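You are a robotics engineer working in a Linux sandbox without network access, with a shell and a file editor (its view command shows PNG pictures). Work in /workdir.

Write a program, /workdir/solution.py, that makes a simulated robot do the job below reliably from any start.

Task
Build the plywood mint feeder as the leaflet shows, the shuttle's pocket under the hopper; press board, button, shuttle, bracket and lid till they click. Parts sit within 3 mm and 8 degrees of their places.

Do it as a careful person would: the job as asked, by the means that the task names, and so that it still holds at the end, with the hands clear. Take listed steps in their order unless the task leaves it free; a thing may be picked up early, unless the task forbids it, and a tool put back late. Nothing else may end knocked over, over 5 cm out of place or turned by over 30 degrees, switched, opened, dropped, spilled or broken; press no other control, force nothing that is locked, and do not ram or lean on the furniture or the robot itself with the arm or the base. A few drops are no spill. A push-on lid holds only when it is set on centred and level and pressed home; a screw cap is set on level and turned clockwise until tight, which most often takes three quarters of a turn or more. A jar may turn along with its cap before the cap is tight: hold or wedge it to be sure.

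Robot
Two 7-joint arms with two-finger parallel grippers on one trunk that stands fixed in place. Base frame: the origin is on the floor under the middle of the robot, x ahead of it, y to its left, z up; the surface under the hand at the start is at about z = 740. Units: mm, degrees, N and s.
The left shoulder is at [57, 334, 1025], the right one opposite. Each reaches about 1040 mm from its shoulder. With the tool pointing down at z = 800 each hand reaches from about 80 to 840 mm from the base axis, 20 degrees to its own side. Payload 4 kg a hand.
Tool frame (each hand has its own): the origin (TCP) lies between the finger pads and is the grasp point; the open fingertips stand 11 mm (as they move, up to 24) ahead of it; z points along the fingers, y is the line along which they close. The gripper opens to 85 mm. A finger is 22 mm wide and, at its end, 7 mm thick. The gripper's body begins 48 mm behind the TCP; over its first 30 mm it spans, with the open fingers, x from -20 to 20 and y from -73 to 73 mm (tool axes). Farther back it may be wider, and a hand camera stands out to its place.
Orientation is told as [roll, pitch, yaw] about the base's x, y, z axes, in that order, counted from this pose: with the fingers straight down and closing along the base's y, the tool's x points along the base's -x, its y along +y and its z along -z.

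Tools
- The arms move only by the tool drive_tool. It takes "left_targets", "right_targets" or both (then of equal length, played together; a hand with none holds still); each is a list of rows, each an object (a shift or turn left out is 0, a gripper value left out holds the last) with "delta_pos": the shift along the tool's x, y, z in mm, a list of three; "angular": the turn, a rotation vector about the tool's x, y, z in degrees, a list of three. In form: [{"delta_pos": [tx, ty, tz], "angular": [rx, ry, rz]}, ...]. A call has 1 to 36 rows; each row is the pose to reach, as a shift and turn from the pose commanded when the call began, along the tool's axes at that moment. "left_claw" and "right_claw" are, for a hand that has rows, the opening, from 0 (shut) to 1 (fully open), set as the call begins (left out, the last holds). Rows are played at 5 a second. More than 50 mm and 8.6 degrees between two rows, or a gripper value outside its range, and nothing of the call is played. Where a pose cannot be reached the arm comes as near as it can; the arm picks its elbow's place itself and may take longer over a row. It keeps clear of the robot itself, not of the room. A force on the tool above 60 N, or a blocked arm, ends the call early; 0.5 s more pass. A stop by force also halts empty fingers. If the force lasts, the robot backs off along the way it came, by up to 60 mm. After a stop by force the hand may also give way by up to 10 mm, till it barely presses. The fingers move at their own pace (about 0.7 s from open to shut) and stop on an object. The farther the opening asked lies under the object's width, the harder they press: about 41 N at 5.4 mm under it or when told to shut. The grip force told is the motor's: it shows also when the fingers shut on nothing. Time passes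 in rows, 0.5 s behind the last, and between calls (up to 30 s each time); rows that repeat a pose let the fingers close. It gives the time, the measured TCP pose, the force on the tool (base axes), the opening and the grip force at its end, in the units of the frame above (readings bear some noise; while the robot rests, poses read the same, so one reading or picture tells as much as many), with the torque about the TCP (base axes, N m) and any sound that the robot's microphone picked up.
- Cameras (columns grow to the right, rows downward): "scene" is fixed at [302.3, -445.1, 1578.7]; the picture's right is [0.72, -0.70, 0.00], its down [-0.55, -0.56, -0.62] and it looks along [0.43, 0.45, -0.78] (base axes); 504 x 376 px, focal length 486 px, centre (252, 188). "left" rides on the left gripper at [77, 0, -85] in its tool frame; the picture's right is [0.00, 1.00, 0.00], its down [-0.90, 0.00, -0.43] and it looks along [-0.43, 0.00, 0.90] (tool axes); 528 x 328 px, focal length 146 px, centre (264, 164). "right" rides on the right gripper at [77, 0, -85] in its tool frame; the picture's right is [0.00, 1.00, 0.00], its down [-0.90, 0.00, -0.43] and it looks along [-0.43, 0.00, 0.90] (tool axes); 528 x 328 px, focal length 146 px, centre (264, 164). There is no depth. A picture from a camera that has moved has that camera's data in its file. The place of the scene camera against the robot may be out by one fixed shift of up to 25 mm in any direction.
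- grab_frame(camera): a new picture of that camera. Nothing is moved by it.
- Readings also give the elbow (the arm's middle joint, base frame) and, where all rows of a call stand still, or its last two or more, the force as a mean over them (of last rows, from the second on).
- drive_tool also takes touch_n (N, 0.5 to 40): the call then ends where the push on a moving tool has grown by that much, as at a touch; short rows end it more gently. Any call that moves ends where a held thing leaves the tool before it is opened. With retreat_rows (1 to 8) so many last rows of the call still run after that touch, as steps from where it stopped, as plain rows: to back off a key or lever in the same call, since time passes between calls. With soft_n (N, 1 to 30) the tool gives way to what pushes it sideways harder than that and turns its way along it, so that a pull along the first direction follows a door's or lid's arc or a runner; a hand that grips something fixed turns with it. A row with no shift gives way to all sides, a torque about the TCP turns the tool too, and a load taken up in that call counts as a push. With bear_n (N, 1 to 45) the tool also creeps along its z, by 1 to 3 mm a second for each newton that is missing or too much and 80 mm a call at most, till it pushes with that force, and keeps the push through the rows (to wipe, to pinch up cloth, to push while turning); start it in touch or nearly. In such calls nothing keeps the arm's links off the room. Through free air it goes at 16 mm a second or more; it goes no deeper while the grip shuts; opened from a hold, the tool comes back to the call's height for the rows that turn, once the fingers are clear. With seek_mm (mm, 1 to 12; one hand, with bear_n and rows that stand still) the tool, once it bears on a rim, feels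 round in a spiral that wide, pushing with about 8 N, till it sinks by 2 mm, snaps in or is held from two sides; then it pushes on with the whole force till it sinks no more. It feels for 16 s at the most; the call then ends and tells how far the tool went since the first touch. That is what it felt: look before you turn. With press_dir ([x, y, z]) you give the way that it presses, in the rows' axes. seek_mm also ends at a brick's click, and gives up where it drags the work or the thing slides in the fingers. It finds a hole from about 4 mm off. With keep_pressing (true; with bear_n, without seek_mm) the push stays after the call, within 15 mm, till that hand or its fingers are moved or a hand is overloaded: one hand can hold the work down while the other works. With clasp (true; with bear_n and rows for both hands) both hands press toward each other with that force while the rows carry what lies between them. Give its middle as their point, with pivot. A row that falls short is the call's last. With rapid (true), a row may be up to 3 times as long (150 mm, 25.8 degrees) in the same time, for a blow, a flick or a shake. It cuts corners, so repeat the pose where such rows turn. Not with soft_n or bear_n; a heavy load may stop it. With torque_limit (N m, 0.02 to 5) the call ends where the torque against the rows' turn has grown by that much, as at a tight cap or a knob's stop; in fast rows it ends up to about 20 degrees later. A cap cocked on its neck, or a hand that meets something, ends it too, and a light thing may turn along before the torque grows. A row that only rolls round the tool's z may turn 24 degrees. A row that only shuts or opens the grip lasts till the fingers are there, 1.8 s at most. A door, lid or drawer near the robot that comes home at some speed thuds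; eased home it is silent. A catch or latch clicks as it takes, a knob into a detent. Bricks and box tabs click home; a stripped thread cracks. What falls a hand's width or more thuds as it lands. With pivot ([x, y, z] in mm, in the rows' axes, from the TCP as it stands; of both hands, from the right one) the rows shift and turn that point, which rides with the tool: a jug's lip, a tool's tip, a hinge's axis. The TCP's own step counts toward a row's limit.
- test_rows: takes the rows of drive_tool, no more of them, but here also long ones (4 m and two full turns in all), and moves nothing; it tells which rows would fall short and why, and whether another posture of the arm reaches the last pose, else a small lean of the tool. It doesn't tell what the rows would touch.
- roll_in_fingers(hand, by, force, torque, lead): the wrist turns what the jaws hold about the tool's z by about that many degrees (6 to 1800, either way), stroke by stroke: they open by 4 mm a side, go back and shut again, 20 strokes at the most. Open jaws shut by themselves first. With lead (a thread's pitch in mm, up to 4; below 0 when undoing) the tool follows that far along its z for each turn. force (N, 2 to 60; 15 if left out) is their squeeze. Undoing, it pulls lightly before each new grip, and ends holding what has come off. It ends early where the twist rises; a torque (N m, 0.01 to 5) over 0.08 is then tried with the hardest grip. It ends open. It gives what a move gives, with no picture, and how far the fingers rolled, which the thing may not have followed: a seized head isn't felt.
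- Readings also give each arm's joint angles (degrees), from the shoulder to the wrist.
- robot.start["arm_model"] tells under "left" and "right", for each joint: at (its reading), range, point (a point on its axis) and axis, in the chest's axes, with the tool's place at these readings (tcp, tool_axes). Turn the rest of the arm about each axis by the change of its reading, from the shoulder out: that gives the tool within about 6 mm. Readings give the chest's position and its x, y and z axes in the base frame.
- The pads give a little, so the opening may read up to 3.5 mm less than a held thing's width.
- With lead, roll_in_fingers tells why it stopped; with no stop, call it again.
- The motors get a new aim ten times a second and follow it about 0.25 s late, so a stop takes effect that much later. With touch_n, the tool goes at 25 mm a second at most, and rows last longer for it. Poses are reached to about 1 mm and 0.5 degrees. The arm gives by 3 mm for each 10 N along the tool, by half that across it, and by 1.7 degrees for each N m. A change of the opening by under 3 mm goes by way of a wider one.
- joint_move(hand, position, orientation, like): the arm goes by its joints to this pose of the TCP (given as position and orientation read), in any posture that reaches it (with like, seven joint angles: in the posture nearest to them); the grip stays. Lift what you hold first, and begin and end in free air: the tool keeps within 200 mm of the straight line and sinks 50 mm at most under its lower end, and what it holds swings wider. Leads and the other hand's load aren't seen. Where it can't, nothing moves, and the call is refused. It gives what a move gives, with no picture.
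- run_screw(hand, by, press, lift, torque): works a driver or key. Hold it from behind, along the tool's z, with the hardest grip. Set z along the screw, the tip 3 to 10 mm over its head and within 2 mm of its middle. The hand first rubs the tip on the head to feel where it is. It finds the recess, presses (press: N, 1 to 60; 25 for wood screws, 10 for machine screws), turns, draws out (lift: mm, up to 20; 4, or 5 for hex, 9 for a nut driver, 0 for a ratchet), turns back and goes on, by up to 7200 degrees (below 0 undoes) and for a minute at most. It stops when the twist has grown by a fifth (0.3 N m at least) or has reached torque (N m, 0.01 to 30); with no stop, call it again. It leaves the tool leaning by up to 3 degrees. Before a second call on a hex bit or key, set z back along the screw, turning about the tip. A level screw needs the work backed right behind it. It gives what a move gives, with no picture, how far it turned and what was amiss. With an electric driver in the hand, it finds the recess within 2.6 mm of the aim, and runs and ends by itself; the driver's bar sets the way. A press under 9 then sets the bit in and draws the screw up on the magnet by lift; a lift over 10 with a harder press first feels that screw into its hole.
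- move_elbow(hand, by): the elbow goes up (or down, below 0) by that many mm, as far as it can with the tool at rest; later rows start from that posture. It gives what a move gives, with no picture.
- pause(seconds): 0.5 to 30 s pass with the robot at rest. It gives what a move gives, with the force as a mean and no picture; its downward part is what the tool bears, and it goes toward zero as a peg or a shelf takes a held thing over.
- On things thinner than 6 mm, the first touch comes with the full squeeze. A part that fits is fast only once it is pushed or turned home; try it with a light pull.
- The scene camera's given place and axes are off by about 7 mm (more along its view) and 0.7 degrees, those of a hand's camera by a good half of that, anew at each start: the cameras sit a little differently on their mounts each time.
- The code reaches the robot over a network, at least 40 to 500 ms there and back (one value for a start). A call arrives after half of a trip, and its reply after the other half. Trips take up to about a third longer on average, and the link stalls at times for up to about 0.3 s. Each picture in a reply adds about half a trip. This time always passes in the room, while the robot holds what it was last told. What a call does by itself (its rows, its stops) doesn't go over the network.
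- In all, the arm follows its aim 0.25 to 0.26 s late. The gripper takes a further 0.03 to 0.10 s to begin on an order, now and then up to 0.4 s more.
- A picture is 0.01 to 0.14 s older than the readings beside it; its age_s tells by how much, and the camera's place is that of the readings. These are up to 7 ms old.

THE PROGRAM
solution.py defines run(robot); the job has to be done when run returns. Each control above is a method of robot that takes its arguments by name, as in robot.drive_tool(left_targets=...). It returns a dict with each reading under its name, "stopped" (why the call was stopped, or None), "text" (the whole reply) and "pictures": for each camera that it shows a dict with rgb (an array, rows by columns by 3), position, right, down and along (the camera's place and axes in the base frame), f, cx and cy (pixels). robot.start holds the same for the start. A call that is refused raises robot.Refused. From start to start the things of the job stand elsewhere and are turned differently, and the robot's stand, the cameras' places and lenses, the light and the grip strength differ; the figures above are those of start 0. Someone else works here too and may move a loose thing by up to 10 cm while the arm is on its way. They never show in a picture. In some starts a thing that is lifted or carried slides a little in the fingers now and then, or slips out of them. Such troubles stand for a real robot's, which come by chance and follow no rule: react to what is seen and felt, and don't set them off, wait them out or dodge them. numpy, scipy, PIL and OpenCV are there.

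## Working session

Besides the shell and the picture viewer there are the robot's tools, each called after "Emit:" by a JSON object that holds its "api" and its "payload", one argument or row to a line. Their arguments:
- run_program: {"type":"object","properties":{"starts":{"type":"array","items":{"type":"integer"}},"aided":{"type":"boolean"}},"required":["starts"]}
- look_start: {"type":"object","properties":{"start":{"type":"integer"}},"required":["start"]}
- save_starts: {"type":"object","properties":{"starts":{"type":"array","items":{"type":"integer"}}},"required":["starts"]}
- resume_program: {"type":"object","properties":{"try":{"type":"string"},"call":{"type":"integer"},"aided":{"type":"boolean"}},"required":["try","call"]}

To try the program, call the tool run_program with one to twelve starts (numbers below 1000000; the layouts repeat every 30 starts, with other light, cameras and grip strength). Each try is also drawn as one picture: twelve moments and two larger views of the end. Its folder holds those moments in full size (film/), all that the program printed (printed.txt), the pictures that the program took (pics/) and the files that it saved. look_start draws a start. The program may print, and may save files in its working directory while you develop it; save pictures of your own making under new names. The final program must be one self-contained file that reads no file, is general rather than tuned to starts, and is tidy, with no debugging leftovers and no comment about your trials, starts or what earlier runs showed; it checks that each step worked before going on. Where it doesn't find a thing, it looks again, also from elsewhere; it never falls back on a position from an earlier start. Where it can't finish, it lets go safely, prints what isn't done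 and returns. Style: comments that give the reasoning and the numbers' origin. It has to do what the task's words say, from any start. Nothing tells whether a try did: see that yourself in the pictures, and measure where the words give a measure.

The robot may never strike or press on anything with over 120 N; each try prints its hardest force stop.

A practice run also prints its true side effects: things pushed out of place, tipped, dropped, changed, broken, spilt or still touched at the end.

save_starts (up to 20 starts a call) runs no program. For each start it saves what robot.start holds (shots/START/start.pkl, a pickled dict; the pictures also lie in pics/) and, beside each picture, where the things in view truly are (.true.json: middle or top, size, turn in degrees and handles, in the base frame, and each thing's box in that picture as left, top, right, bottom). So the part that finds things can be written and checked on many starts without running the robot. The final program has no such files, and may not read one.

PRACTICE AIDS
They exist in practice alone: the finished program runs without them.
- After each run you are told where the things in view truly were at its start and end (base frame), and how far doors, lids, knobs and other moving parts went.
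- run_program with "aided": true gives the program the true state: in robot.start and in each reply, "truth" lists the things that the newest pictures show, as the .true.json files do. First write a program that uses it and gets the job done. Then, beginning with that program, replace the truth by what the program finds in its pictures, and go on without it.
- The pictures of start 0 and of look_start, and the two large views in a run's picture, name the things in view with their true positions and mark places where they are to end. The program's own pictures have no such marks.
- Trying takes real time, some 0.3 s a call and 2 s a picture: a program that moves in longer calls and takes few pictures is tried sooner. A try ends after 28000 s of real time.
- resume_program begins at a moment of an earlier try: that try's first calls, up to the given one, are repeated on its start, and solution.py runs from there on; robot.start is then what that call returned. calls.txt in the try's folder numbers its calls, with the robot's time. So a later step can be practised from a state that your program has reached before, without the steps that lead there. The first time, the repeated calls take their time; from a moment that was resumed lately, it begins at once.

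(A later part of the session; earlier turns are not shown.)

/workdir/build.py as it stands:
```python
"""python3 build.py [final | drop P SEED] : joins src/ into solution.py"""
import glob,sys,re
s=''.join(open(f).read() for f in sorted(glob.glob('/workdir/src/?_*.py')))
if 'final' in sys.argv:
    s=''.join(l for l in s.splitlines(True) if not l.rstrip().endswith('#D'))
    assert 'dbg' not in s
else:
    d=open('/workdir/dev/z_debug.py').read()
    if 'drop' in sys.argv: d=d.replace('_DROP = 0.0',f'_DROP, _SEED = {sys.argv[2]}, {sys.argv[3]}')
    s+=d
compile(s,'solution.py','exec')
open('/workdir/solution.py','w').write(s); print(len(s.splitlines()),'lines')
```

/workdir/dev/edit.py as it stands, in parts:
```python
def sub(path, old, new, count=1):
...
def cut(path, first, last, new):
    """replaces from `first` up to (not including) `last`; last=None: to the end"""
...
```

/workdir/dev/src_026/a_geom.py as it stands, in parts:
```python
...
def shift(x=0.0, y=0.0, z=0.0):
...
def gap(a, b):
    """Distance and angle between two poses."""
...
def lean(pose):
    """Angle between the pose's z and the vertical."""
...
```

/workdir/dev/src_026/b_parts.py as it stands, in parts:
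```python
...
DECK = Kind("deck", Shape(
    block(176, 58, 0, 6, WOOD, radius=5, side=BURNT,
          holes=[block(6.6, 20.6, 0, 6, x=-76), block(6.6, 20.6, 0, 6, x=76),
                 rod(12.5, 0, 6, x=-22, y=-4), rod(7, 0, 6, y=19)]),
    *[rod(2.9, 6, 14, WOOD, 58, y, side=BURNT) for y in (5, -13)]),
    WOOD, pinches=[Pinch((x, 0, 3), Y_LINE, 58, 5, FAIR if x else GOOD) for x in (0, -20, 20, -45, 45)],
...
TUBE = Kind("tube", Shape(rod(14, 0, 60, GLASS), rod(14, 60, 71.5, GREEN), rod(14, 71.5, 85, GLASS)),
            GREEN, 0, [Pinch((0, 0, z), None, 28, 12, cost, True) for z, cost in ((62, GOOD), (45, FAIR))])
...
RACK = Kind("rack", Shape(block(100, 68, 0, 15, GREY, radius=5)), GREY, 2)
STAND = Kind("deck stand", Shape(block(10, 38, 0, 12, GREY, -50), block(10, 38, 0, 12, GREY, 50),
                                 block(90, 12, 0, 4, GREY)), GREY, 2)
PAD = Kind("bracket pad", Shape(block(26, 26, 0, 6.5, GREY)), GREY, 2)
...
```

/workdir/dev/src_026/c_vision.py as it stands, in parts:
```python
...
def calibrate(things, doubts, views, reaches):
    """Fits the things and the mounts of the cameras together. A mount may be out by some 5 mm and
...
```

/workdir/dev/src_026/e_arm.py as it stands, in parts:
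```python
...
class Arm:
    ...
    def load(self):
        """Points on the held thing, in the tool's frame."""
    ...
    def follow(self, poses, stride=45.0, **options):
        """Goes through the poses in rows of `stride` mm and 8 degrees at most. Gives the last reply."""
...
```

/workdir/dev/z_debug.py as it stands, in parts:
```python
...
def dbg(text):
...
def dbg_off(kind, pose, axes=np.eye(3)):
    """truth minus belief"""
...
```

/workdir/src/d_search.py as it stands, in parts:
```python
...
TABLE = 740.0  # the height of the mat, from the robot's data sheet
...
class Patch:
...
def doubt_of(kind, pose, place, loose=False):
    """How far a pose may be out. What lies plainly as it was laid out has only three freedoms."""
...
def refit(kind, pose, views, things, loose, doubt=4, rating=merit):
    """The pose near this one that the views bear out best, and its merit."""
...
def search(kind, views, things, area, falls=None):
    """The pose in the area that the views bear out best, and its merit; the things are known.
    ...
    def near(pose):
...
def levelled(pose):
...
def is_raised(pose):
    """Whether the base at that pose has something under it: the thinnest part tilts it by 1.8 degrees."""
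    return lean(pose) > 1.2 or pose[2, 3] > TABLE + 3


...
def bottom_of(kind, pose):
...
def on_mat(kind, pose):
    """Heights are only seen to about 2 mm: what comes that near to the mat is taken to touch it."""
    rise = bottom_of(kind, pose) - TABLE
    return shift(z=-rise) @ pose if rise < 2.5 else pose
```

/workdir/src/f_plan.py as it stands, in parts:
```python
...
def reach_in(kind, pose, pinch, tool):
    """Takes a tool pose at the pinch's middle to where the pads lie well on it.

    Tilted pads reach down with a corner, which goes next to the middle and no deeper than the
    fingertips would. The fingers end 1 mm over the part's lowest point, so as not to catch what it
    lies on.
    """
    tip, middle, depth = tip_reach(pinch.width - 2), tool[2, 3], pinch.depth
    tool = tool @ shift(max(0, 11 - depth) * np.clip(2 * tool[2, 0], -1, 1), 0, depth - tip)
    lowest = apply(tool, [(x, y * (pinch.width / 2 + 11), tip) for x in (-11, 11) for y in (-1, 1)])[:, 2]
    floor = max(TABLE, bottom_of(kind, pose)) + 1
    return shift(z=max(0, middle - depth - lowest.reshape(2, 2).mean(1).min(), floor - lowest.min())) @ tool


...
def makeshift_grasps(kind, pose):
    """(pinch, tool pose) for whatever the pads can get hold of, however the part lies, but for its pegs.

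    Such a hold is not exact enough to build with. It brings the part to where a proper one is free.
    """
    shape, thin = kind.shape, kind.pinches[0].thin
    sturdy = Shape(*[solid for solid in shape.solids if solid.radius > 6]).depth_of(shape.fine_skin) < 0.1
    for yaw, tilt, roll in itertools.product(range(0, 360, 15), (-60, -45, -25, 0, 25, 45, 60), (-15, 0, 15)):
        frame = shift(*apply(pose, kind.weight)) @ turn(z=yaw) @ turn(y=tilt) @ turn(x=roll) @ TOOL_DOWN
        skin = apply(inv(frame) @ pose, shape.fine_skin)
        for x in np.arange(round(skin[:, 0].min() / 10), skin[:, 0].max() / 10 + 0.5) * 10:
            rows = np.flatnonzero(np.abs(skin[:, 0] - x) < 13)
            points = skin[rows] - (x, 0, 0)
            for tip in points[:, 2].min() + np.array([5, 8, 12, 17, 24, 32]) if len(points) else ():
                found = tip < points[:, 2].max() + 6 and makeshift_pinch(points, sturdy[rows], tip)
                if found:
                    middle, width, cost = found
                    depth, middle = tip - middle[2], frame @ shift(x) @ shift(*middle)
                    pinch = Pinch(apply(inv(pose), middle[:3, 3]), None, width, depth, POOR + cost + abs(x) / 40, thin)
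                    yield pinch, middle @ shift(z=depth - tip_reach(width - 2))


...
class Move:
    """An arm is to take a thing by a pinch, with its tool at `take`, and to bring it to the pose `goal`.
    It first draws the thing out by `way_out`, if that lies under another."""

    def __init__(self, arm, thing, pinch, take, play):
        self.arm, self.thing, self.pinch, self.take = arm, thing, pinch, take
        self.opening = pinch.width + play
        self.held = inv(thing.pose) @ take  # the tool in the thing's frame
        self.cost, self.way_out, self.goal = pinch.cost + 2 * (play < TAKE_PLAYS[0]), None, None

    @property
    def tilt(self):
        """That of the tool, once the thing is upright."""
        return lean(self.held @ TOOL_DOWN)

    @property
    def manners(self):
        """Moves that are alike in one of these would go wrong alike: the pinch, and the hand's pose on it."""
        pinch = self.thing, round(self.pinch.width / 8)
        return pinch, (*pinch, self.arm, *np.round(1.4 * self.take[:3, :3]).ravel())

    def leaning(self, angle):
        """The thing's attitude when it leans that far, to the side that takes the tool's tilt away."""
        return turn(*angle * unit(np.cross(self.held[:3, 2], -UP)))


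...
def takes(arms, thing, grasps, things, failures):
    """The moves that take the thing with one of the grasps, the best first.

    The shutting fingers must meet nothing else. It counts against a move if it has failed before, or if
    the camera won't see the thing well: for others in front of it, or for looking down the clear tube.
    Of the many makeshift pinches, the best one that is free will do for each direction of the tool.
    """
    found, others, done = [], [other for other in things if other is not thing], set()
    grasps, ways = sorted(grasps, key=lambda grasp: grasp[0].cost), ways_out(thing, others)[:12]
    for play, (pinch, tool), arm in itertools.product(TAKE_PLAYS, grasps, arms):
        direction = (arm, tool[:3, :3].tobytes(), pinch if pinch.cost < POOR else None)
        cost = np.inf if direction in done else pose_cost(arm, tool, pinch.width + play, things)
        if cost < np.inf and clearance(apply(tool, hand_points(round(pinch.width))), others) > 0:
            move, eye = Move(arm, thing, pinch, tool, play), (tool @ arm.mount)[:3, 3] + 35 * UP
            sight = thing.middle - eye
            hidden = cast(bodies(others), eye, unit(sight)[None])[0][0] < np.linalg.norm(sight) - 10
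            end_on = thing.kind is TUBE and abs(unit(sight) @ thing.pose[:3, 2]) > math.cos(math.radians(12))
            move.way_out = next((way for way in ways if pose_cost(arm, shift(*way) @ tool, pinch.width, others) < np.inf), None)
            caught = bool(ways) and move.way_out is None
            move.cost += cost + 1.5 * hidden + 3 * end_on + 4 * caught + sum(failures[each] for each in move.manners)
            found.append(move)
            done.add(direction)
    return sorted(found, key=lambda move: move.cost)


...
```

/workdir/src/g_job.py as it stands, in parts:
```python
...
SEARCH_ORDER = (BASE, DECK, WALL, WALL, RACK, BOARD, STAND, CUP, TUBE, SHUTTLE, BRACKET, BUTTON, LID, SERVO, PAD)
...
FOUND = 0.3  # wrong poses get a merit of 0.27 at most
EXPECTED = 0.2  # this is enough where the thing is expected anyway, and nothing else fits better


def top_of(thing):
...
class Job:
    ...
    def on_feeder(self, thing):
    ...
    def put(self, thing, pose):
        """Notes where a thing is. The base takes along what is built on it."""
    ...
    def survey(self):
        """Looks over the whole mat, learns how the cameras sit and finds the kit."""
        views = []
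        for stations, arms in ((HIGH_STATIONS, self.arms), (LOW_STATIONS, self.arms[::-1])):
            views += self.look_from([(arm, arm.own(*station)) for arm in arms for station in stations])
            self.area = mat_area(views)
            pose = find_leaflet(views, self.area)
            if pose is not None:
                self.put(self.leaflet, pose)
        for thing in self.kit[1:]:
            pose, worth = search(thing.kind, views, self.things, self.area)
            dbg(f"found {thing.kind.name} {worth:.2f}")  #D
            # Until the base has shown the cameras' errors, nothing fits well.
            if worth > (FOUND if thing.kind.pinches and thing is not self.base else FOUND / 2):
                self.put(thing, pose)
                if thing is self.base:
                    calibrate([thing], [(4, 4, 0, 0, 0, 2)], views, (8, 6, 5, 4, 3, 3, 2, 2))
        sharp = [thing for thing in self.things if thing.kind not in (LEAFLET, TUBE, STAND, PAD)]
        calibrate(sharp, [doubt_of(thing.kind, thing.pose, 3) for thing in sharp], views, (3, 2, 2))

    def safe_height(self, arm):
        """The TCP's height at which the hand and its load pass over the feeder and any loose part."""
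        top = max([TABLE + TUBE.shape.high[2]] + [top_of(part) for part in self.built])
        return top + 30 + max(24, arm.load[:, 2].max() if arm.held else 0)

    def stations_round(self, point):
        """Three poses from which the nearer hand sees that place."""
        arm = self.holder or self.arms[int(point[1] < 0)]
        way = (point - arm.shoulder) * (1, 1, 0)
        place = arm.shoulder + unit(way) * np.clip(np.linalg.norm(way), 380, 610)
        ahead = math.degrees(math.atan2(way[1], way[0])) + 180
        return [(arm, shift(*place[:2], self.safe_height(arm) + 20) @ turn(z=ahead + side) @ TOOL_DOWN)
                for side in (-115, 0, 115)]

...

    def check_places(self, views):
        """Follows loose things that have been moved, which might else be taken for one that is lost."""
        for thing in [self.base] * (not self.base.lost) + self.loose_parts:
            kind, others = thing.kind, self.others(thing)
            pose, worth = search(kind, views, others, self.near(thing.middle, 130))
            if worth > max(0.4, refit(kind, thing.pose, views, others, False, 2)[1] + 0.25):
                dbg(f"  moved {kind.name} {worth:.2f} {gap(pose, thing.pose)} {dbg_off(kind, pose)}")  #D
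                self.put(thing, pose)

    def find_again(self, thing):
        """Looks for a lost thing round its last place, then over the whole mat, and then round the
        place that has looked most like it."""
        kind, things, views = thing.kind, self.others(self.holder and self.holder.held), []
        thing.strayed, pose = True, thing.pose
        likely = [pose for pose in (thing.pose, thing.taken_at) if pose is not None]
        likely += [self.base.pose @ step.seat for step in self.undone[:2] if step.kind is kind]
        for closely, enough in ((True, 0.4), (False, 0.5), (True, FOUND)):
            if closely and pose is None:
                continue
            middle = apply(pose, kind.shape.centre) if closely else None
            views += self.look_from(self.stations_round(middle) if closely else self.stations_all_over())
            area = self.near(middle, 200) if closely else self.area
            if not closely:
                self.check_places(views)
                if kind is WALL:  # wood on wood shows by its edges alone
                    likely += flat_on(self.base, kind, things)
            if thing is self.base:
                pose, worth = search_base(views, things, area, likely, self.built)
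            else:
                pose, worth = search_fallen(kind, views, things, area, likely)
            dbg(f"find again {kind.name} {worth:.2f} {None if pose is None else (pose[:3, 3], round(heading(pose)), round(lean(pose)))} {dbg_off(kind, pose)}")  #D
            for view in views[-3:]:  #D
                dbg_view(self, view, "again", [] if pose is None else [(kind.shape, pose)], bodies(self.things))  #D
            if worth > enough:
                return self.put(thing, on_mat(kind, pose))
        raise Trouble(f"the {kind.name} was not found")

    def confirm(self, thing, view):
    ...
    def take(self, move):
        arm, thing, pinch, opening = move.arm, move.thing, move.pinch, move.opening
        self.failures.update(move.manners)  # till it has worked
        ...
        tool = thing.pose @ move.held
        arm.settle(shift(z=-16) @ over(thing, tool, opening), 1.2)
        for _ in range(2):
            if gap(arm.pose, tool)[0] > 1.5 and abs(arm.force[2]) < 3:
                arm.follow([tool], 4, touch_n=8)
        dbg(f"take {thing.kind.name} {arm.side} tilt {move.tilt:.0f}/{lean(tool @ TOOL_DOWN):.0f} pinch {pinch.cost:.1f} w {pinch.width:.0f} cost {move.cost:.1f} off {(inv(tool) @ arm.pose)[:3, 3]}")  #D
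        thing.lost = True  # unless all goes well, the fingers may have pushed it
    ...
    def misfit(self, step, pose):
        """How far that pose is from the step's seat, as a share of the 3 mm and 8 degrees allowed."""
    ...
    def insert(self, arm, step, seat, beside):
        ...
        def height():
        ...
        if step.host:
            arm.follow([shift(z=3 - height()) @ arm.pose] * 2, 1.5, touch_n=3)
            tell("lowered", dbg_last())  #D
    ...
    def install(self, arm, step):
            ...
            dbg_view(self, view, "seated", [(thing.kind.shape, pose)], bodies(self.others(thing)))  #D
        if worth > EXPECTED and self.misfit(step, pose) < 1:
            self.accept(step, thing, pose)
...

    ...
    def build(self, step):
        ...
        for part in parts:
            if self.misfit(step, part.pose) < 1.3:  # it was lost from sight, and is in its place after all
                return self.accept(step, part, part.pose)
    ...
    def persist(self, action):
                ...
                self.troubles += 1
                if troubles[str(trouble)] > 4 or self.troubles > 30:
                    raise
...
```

View /tmp/a.png

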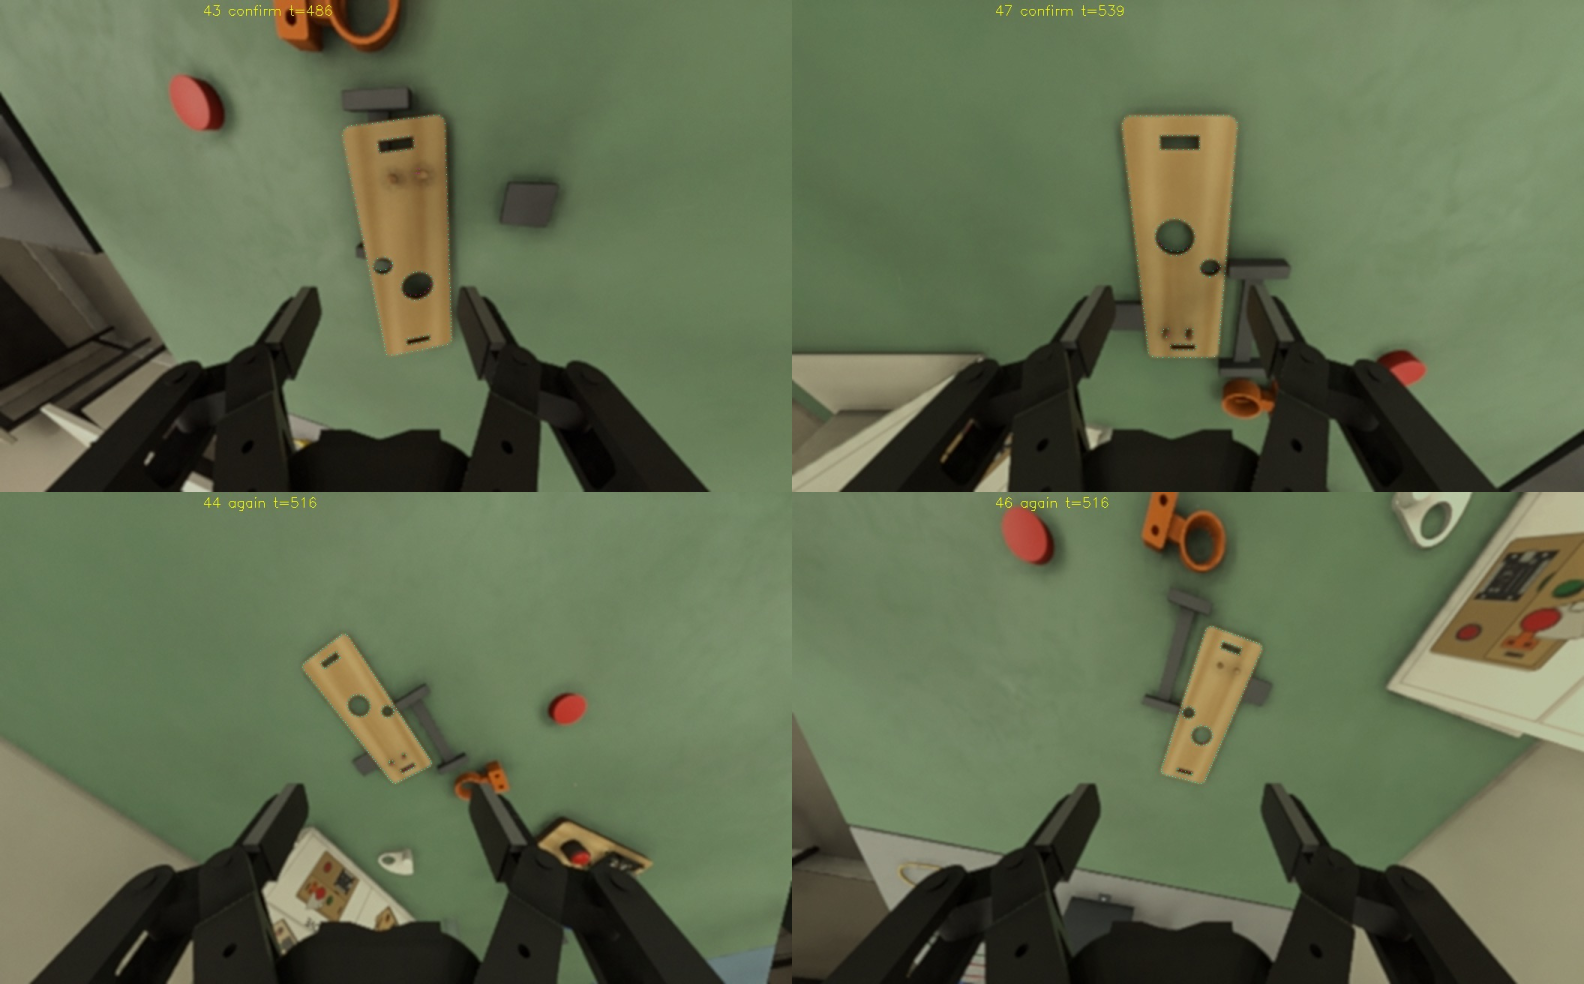

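```bash
cd /workdir; grep FINAL runs/027_start60/log.txt | cut -c1-90; grep -n "bracket" runs/027_start60/log.txt | cut -c1-200 | tail -8; echo; sed -n '/take bracket/,$p' runs/027_start64/log.txt | grep -v "FINAL\|inspect" | cut -c1-210 | head -70
```

```text
[919/456] FINAL base <T [ 1.1  0.7 -0.5] y0 t0/0>
[919/456] FINAL board True <T [-0.2  1.   0. ] y0 t0/0>
[919/456] FINAL button True <T [-0.4  0.9  1.5] y0 t0/0>
[919/456] FINAL cup True <T [0.6 0.7 0. ] y0 t0/0>
[919/456] FINAL servo True <T [-0.1  0.8  1. ] y0 t0/0>
[919/456] FINAL wall True <T [-0.1  1.8  0. ] y0 t0/0>
[919/456] FINAL wall True <T [-0.1  1.3  0. ] y0 t0/0>
[919/456] FINAL deck True <T [0.6 1.8 0. ] y0 t0/0>
[919/456] FINAL shuttle True <T [0.2 1.5 0.6] y-1 t0/0>
[919/456] FINAL bracket True <T [ 0.6  2.4 -0.5] y-1 t0/0>
[919/456] FINAL tube True <T [0.7 1.9 0. ] y0 t0/0>
[919/456] FINAL lid True <T [0.7 1.9 0.6] y0 t0/0>
15:[74/39] found bracket pad 0.69
125:(v70)(v71)[727/350] confirm bracket [0.67] moved [0.8 0.5] False <T [ 0.7  0.  -0.6] y-0 t8/8>
126:(v72)[732/353] take bracket right tilt 15/7 pinch 0.0 w 34 cost 0.6 off [-0.4  0.1 -0.5]
127:[734/355]   grip taken bracket o 34.1 f 33.0 0.37 | 0.66 [ 0.7 -1.3  0.1] [0.1 0.4 0.3] <T [ 0.5 -1.4  1.3] y-1 t8/8>
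128:(v73)[738/358]   grip hover bracket o 34.1 f 32.8 0.62 | 0.62 [ 0.  0. -0.] [-0.  0. -0.] | 0.59 [ 0.3 -0.   1.2] [-0.   2.2  0. ] <T [ 0.2 -0.9  0.7] y-0 t1/0>
133:[752/367]   seated bracket 0.70 misfit 0.42 [-0.1  1.2 -0.1] [-0.2  0.4 -0.1] <T [ 0.1 -0.2 -0.3] y-0 t0/0> <T [ 1.2  0.5 -0.5] y-1 t0/0>
176:[912/455]   inspect bracket 0.56 misfit 0.61 showing 310 <T [ 1.5 -0.1 -1.9] y-1 t0/4>
188:[919/456] FINAL bracket True <T [ 0.6  2.4 -0.5] y-1 t0/0>

(v53)[566/274] take bracket right tilt 30/22 pinch 0.0 w 34 cost 1.4 off [-0.3  1.   0.4]
[567/276]   grip taken bracket o 34.0 f 36.0 0.53 | 0.60 [-0.3 -0.2 -0.2] [-0.5  1.  -0.1] <T [-0.5  0.1  0.2] y-0 t8/7>
(v54)[572/279]   grip hover bracket o 34.0 f 36.1 0.72 | 0.73 [ 0.  -0.  -0.2] [-0.  0.  0.] | 0.74 [ 0.1  0.  -0.4] [ 0.  -1.2 -0. ] <T [-0.4 -0.6 -0.3] y-0 t9/9>
(v55)[578/281] set down bracket lean 9 off [ 0.9 -0.1  0.2] force [-2.1 -0.1  4.5]
[581/284] confirm bracket [0.6] moved [0.9 2. ] False <T [ 0.3  0.3 -0.4] y0 t8/6>
(v56)[583/286] confirm bracket [0.59] moved [0.4 2.4] False <T [ 0.2  0.5 -0.6] y0 t8/9>
(v57)[587/288] take bracket right tilt 15/6 pinch 0.0 w 34 cost 0.8 off [-0.1 -0.1  0.5]
[589/290]   grip taken bracket o 33.8 f 35.0 0.47 | 0.56 [-0.4 -0.3 -0. ] [-0.4  0.1 -0.3] <T [-0.8 -0.3  0.5] y0 t8/9>
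(v58)[599/294]   grip hover bracket o 33.8 f 36.1 0.53 | 0.53 [ 0.  -0.   0.1] [ 0. -0.  0.] | 0.53 [-0.1  0.  -0.1] [-0.  -0.7  0. ] <T [-0.3 -0.1  0.2] y0 t1/0>
(v59)[599/294]   base 0.81 shift [-0.1  0.3] turn 0.01 <T [ 0.3 -0.1 -0.5] y-0 t0/0>
[607/299]   settled: [-0.   0.1 13.6] [0.2 0.2 0. ] F [-1.4 -0.4  0.7] o 33.8 
[611/300]   5 N: [-0.6  0.   0.7] [0.3 0.2 0.1] F [-1.  -0.8  4.6] o 33.8 {'heard': 'snap'} 
[619/306]   base 0.87 shift [-0.1 -0.3] turn 0.01 <T [ 0.4  0.2 -0.5] y-0 t0/0>
[619/306]   seated bracket 0.41 misfit 0.42 [ 0.5  0.6 -1.4] [ 1.  -1.1  0.2] <T [-0.2  0.6  0.6] y-0 t0/1> <T [ 0.2  0.3 -0.5] y-0 t0/0>
(v60)(v61)[631/309] confirm tube [0.59] moved [1.1 0. ] False <T [ 0.3  0.5 -0.5] y0 t0/0>
(v62)[636/311] take tube right tilt 15/15 pinch 0.0 w 28 cost 0.8 off [ 0.7  0.1 -0.3]
[638/313]   grip taken tube o 28.2 f 17.2 0.60 | 0.88 [-1.3 -0.8 -0.2] [ 0.5 -1.4  1.4] <T [-0.5  0.  -0.4] y0 t0/0>
(v63)[644/316]   grip hover tube o 28.2 f 17.1 0.30 | 0.31 [ 0.   0.  -0.3] [ 0. -0.  0.] | 0.31 [ 0.   0.  -0.3] [ 0. -0.  0.] <T [-0.6 -0.3  0.1] y0 t0/0>
(v64)[644/316]   base 0.81 shift [ 0.8 -0.4] turn -0.07 <T [-0.4  0.6 -0.5] y-0 t0/0>
[649/319]   settled: [-0.4  0.3 15.7] [ 0.4  0.2 -0.2] F [0.1 0.3 0.2] o 28.2 
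[652/320]   lowered: [-1.7  0.6  3. ] [ 0.4  0.2 -0.2] F [-0.6 -0.1 -0.3] o 28.2 
[658/325]   base 0.84 shift [-0.2  0.3] turn 0.02 <T [-0.2  0.3 -0.5] y-0 t0/0>
[658/325]   seated tube 0.30 misfit 1.07 [-2.   3.8 -0.4] [ 1.4  0.6 -0.5] <T [ 1.  -0.1  0.5] y0 t0/2> <T [-1.7  1.5  0. ] y0 t0/0>
(v65)(v66)[658/325] TROUBLE the tube does not look right in its place
[674/331] find again tube 0.58 (array([609.1, -23. , 828.3]), 37, 1) <T [-0.7  0.9 -0.8] y0 t0/1>
(v67)(v68)(v69)[718/339]     reply right {} F [ 0.3 -1.  -0.5] {'heard': 'pop'} 
[723/341]   base 0.87 shift [-0.3 -0.1] turn -0.02 <T [ 0.1  0.4 -0.5] y-0 t0/0>
[745/348] prod bracket right 4 N [ 1.2  0.4 -0.7] [-0.6 -0.2  2.3] {'heard': 'snap'} 
[756/353] confirm lid [0.75] moved [0.1 0. ] False <T [0.5 0.9 0.1] y0 t0/0>
(v73)[760/355] take lid right tilt 15/15 pinch 0.0 w 34 cost 1.1 off [-0.6  0.2  0.9]
[761/357]   grip taken lid o 33.3 f 20.9 0.48 | 0.63 [-0.4 -0.6  0.1] [ 0.2  1.7 -0.5] <T [ 0.1 -0.7  0. ] y0 t0/0>
(v74)[768/360]   grip hover lid o 33.3 f 20.5 0.37 | 0.38 [-0.   0.   0.4] [-0. -0.  0.] | 0.38 [-0.   0.   0.4] [-0. -0.  0.] <T [-0.4 -0.7 -0.3] y0 t0/0>
(v75)[768/360]   base 0.83 shift [0.5 0.2] turn 0.02 <T [-0.4  0.1 -0.5] y-0 t0/0>
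[776/366]   settled: [ 0.1  0.3 13. ] [0.4 0.1 0. ] F [0.1 0.4 1. ] o 33.3 
[778/367]     reply right {'touch_n': 3} F [-0.4  0.2  0.7] {'stopped': "stopped in row 7 (right hand): the force on the tool changed by as much as was asked; the commanded pose now lies on the row's line, as f
[778/367]   lowered: [-0.2  0.8  7.6] [0.4 0.1 0. ] F [-0.4  0.2  0.7] o 33.3 {'stopped': "stopped in row 7 (right hand): the force on the tool changed by as much as was asked; the commanded pose now lies on th
[778/367] TROUBLE a part has popped out
[785/369] TROUBLE the part left the fingers
[786/370]     miss right [   0.1   -0.2 -180.6] 0.0 {}
[786/370]     reply right {} F [ 0.6 -0.5  0. ] {'stopped': 'stopped in row 1 (right hand): the held thing left the tool; the commanded pose is now the measured one', 'stopped in row 1 (right hand)': 'the held 
[786/370] TROUBLE stopped in row 1 (right hand): the held thing left the tool; the commanded pose is now the measured one
[804/377] find again lid 0.72 (array([ 647.3, -208.7,  756.1]), 132, 90) <T [ 0.3 -0.2 -0.1] y0 t90/90>
(v76)(v77)(v78)[826/382] prod bracket right 4 N [ 0.3 -0.2 -0.7] [ 0.7 -0.5  5. ] {'heard': 'snap'} 
[851/387] confirm lid [0.69, 0.59] moved [0.6 3. ] False <T [-0.1  0.5 -0.6] y0 t90/92>
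(v79)[857/390] take lid right tilt 75/17 pinch 0.0 w 34 cost 1.2 off [ 0.2  0.1 -0.5]
[858/392]   grip taken lid o 32.4 f 16.5 0.26 | 0.43 [-0.8 -0.1 -0. ] [ 0.   0.2 -0.3] <T [ 0.  -1.2 -0.4] y0 t90/92>
(v80)[865/395]   grip hover lid o 32.4 f 17.6 0.67 | 0.69 [ 0.  -0.  -0.3] [-0.  0. -0.] | 0.69 [ 0.  -0.  -0.3] [-0.  0. -0.] <T [ 0.6 -0.3 -0.4] y0 t28/30>
(v81)[867/396]     reply right {'touch_n': 5} F [-0.5  0.1  1.1] {'stopped': "stopped in row 5 (right hand): the force on the tool changed by as much as was asked; the commanded pose now lies on the row's line,
[870/397] set down lid lean 30 off [ 0.1 -0.4 10.1] force [-1.6 -0.2  3.7]
[896/407] find again lid 0.77 (array([ 606.1, -246.9,  747. ]), -138, 23) <T [-0.   0.9 -0.4] y0 t23/23>
(v82)(v83)(v84)[910/410] confirm lid [0.84, 0.77] moved [0.4 2.3] False <T [-0.1  0.7  0.3] y0 t23/24>
(v85)[916/413] take lid right tilt 15/9 pinch 0.0 w 34 cost 0.7 off [ 0.6 -0.6  0.6]
[917/415]   grip taken lid o 33.0 f 19.0 0.56 | 0.79 [-0.6 -0.4 -0. ] [ 0.4 -0.1 -0.4] <T [-0.6 -1.  -0.6] y0 t23/24>
(v86)[923/418]   grip hover lid o 33.0 f 19.1 0.55 | 0.55 [ 0.  0. -0.] [-0.  0.  0.] | 0.55 [ 0.  0. -0.] [-0.  0.  0.] <T [-0.7 -0.5 -0.3] y0 t1/0>
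(v87)[923/418]   base 0.86 shift [-1.  0.] turn 0.17 <T [ 0.6  0.1 -0.5] y-0 t0/0>
[932/425]   settled: [-0.3 -0.4 11.8] [-0.2 -0.   0. ] F [ 0.1  0.6 -0.9] o 33.0 
[934/426]   lowered: [0.2 0.5 3.2] [-0.1 -0.1  0. ] F [-0.2  0.6 -0.3] o 33.0 
[940/431]   base 0.87 shift [ 0.4 -0.1] turn -0.05 <T [ 0.3  0.2 -0.5] y-0 t0/0>
[940/431]   seated lid 0.74 misfit 0.78 [ 1.6 -1.5  0.5] [ 0.9  0.8 -0.6] <T [-0.1 -0.6  1.1] y0 t0/1> <T [-1.3  1.4  1.6] y0 t0/0>
(v88)(v89)[949/434] brace right [ 0.   0.7 -0.7] [ 0.5 -0.5 -0.8] [-0.8  0.7 12. ] 
[962/439] prod lid left 4 N [ 1.  -0.6  0.6] [-0.7  0.4  3.5] 
[965/440] prod lid left 10 N [ 1.6 -1.4 -0.6] [-0.8  1.   9.2] {'heard': 'snap'} 
[966/441]     miss left [-1.9  0.6 -9.5] 0.4 {}
[975/445]     miss right [-1.  -1.1 -8.9] 0.6 {}
[990/452]   base 0.88 shift [ 0.3 -0.1] turn -0.09 <T [-0.   0.3 -0.5] y-0 t0/0>
```

```bash
cd /workdir; grep -n "deck\|TROUBLE\|opening" runs/027_start60/log.txt | grep -v "FINAL\|inspect" | cut -c1-190 | tail -24
```

```text
2:[74/39] found deck 0.92
7:[74/39] found deck stand 0.49
20:[122/48] TROUBLE the part left the fingers
89:(v45)(v46)[487/249] confirm deck [0.88, 0.66] moved [0.9 0.6] False <T [ 0.4 -0.5 -0.4] y-0 t0/0>
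90:(v47)[490/251] take deck right tilt 15/15 pinch 0.0 w 58 cost 0.8 off [ 0.5 -0.7  0.2]
91:[492/253]   grip taken deck o 58.0 f 31.9 0.35 | 0.87 [ 0.9 -0.9 -0. ] [ 0.2 -0.4  0.4] <T [ 0.5 -0.7  1. ] y-1 t0/0>
94:[496/255] TROUBLE the part left the fingers
95:[515/264] find again deck 0.89 (array([ 702.9, -291.7,  752.2]), -160, 7) <T [ 0.1 -0.1 -0.2] y-0 t6/7>
96:(v49)(v50)(v51)[547/266] confirm deck [0.84, 0.71, 0.72] moved [0.4 1.5] False <T [-0.2 -0.2 -0.4] y-0 t6/5>
97:(v52)[551/268] take deck right tilt 7/1 pinch 3.9 w 60 cost 4.9 off [-0.7  0.1  0.6]
98:[552/270]   grip taken deck o 58.4 f 32.7 0.19 | 0.76 [ 0.2 -0.9 -0. ] [-0.7  0.6  4.3] <T [ 0.8 -0.8  1. ] y-4 t6/5>
99:(v53)[557/273]   grip hover deck o 58.4 f 33.4 0.80 | 0.81 [ 0.  -0.   0.3] [ 0.  0. -0.] | 0.81 [ 0.  -0.   0.3] [ 0.  0. -0.] <T [ 0.6 -0.5  1.7] y-4 t7/7>
100:(v54)[562/275] set down deck lean 7 off [ 1.6 -0.2  0.5] force [-0.9 -0.7  3.5]
101:[583/286] find again deck 0.93 (array([ 500.4, -401.2,  740.7]), -165, 0) <T [ 0.5  0.2 -0.7] y-0 t0/0>
102:(v55)(v56)(v57)[604/288] confirm deck [0.89, 0.69, 0.77] moved [0.7 0.4] False <T [ 0.2 -0.3 -0.6] y-0 t0/0>
103:(v58)[607/290] take deck right tilt 0/0 pinch 0.0 w 58 cost 0.8 off [-0.6  0.5 -1.2]
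104:[608/291]   opening 0.0 for 58
105:[610/292] TROUBLE the fingers did not close on the deck
106:[629/301] find again deck 0.91 (array([ 501.5, -394.2,  741. ]), -165, 1) <T [ 0.5  0.3 -1. ] y-0 t0/1>
107:(v59)(v60)(v61)[656/305] confirm deck [0.91, 0.67, 0.79] moved [0.7 0.3] False <T [ 0.1  0.8 -0.5] y-0 t0/0>
108:(v62)[661/309] take deck right tilt 0/0 pinch 0.0 w 58 cost 2.5 off [-1.1  0.1  0.2]
109:[662/311]   grip taken deck o 58.1 f 32.8 0.43 | 0.87 [ 0.  -1.1 -0. ] [ 0.4  0.  -0.3] <T [-0.3 -0.1  0.9] y0 t0/1>
110:(v63)[669/315]   grip hover deck o 58.1 f 32.5 0.86 | 0.86 [ 0.  -0.   0.2] [ 0.  0. -0.] | 0.86 [ 0.  -0.   0.2] [ 0.  0. -0.] <T [ 0.1 -0.6  0.7] y1 t1/0>
115:[683/325]   seated deck 0.84 misfit 0.21 [ 0.1  0.6 -0.2] [0.4 0.6 0.3] <T [-0.2  0.3  0.2] y0 t0/1> <T [0.4 0.5 0. ] y0 t0/0>
```

```bash
cd /workdir; python3 - <<'E'
exec(open('/workdir/dev/edit.py').read())
# fixtures
cut(G,'    def check_places(self, views):','    def find_again(','''    def check_places(self, things, views):
        """Follows those of the things that have been moved or uncovered."""
        for thing in things:
            kind, others = thing.kind, self.others(thing)
            pose, worth = search(kind, views, others, self.area if thing.lost else self.near(thing.middle, 130))
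            if worth > 0.4 and (thing.lost or worth > refit(kind, thing.pose, views, others, False, 2)[1] + 0.25):
                dbg(f"  moved {kind.name} {worth:.2f} {pose[:2, 3]} {thing.lost or gap(pose, thing.pose)} {dbg_off(kind, pose)}")  #D
                self.put(thing, pose)

''')
sub(G,'''            if not closely:
                self.check_places(views)
''','''            if not closely:  # a part that has been moved might else be taken for the lost one
                self.check_places([self.base] * (not self.base.lost) + self.loose_parts, views)
''')
sub(G,'''                return self.put(thing, on_mat(kind, pose))
''','''                self.put(thing, on_mat(kind, pose))
                return self.check_places([other for other in self.kit if other.kind in (RACK, STAND, PAD)], views)
''')
sub(G,'''        calibrate(sharp, [doubt_of(thing.kind, thing.pose, 3) for thing in sharp], views, (3, 2, 2))
''','''        calibrate(sharp, [doubt_of(thing.kind, thing.pose, 3) for thing in sharp], views, (3, 2, 2))
        deck, stand = (self.kit[1 + SEARCH_ORDER.index(kind)] for kind in (DECK, STAND))
        if stand.lost and not deck.lost and is_raised(deck.pose):  # the deck hides what it lies on
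            self.put(stand, levelled(deck.pose))
''')
sub(D,'''    """Whether the base at that pose has something under it: the thinnest part tilts it by 1.8 degrees."""''','''    """Whether the base or the deck has something under it: the thinnest part tilts them by 1.8 degrees."""''')
cut(G,'    def safe_height(self, arm):','    def stations_round(','''    def safe_height(self, arm):
        """The TCP's height at which the hand and its load pass over all parts. A lost one may still be on
        the feeder, whose top is at 176 mm."""
        tops = [top_of(thing) for thing in self.kit if thing.kind.pinches and thing is not arm.held
                and (not thing.lost or thing.pose is not None and self.on_feeder(thing))]
        top = np.clip(max(tops, default=0), TABLE + TUBE.shape.high[2], TABLE + 176)
        return top + 30 + max(24, arm.load[:, 2].max() if arm.held else 0)

''')
sub(D,'''    """Heights are only seen to about 2 mm: what comes that near to the mat is taken to touch it."""
    rise = bottom_of(kind, pose) - TABLE
    return shift(z=-rise) @ pose if rise < 2.5 else pose''','''    """Heights are only seen to about 2 mm and tilts to a degree: what comes that near to the mat is
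    taken to touch it, or to lie flat on it."""
    rise = bottom_of(kind, pose) - TABLE
    return pose if rise > 2.5 else levelled(pose) if lean(pose) < 1.3 else shift(z=-rise) @ pose''')
sub(F,'''    fingertips would. The fingers end 1 mm over the part's lowest point, so as not to catch what it
    lies on.
''','''    fingertips would. The fingers end just over the mat, or 1 mm over the lowest point of a part that
    lies on something else, so as not to catch that.
''')
sub(F,'floor = max(TABLE, bottom_of(kind, pose)) + 1','floor = TABLE + 0.3 if bottom_of(kind, pose) < TABLE + 2.5 else bottom_of(kind, pose) + 1')
sub(F,'np.array([5, 8, 12, 17, 24, 32])','np.array([5.7, 8, 12, 17, 24, 32])')
sub(G,'''        for _ in range(2):
            if gap(arm.pose, tool)[0] > 1.5 and abs(arm.force[2]) < 3:
                arm.follow([tool], 4, touch_n=8)
''','''        for _ in range(3):  # a plate of 6 mm is squeezed out if the pads end a good 1 mm too high
            if (gap(arm.pose, tool)[0] > 1.5 or (arm.pose - tool)[2, 3] > 0.75) and abs(arm.force[2]) < 3:
                arm.follow([tool], 4, touch_n=8)
''')
cut(F,'    @property\n    def manners(self):','    def leaning(','''    @property
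    def manners(self):
        """Moves that are alike in one of these might go wrong alike: the pinch, and how the hand comes."""
        pinch = self.thing, round(self.pinch.width / 8)
        return (*pinch, *np.round(self.pinch.middle / 15)), (*pinch, self.arm, *np.round(1.4 * self.take[:3, :3]).ravel())

''')
sub(F,'sum(failures[each] for each in move.manners)','1.6 * sum(failures[each] for each in move.manners)')
sub(G,'arm.follow([shift(z=3 - height()) @ arm.pose] * 2, 1.5, touch_n=3)','arm.follow([shift(z=3 - height()) @ arm.pose] * 2, 0.8, touch_n=2)')
sub(G,'if worth > EXPECTED and self.misfit(step, pose) < 1:','if worth > EXPECTED and self.misfit(step, pose) < SEATED:')
sub(G,'if self.misfit(step, part.pose) < 1.3:','if self.misfit(step, part.pose) < SEATED:')
sub(G,'''EXPECTED = 0.2  # this is enough where the thing is expected anyway, and nothing else fits better
''','''EXPECTED = 0.2  # this is enough where the thing is expected anyway, and nothing else fits better
SEATED = 1.3  # of the tolerance, since pictures err by 1 mm; what has missed its seat is far over that
''')
sub(G,'troubles[str(trouble)] > 4','troubles[str(trouble)] > 5')
E
grep -n "direction" src/f_plan.py; python3 build.py
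```

```text
192:    Of the many makeshift pinches, the best one that is free will do for each direction of the tool.
197:        direction = (arm, tool[:3, :3].tobytes(), pinch if pinch.cost < POOR else None)
198:        cost = np.inf if direction in done else pose_cost(arm, tool, pinch.width + play, things)
208:            done.add(direction)
2462 lines
```

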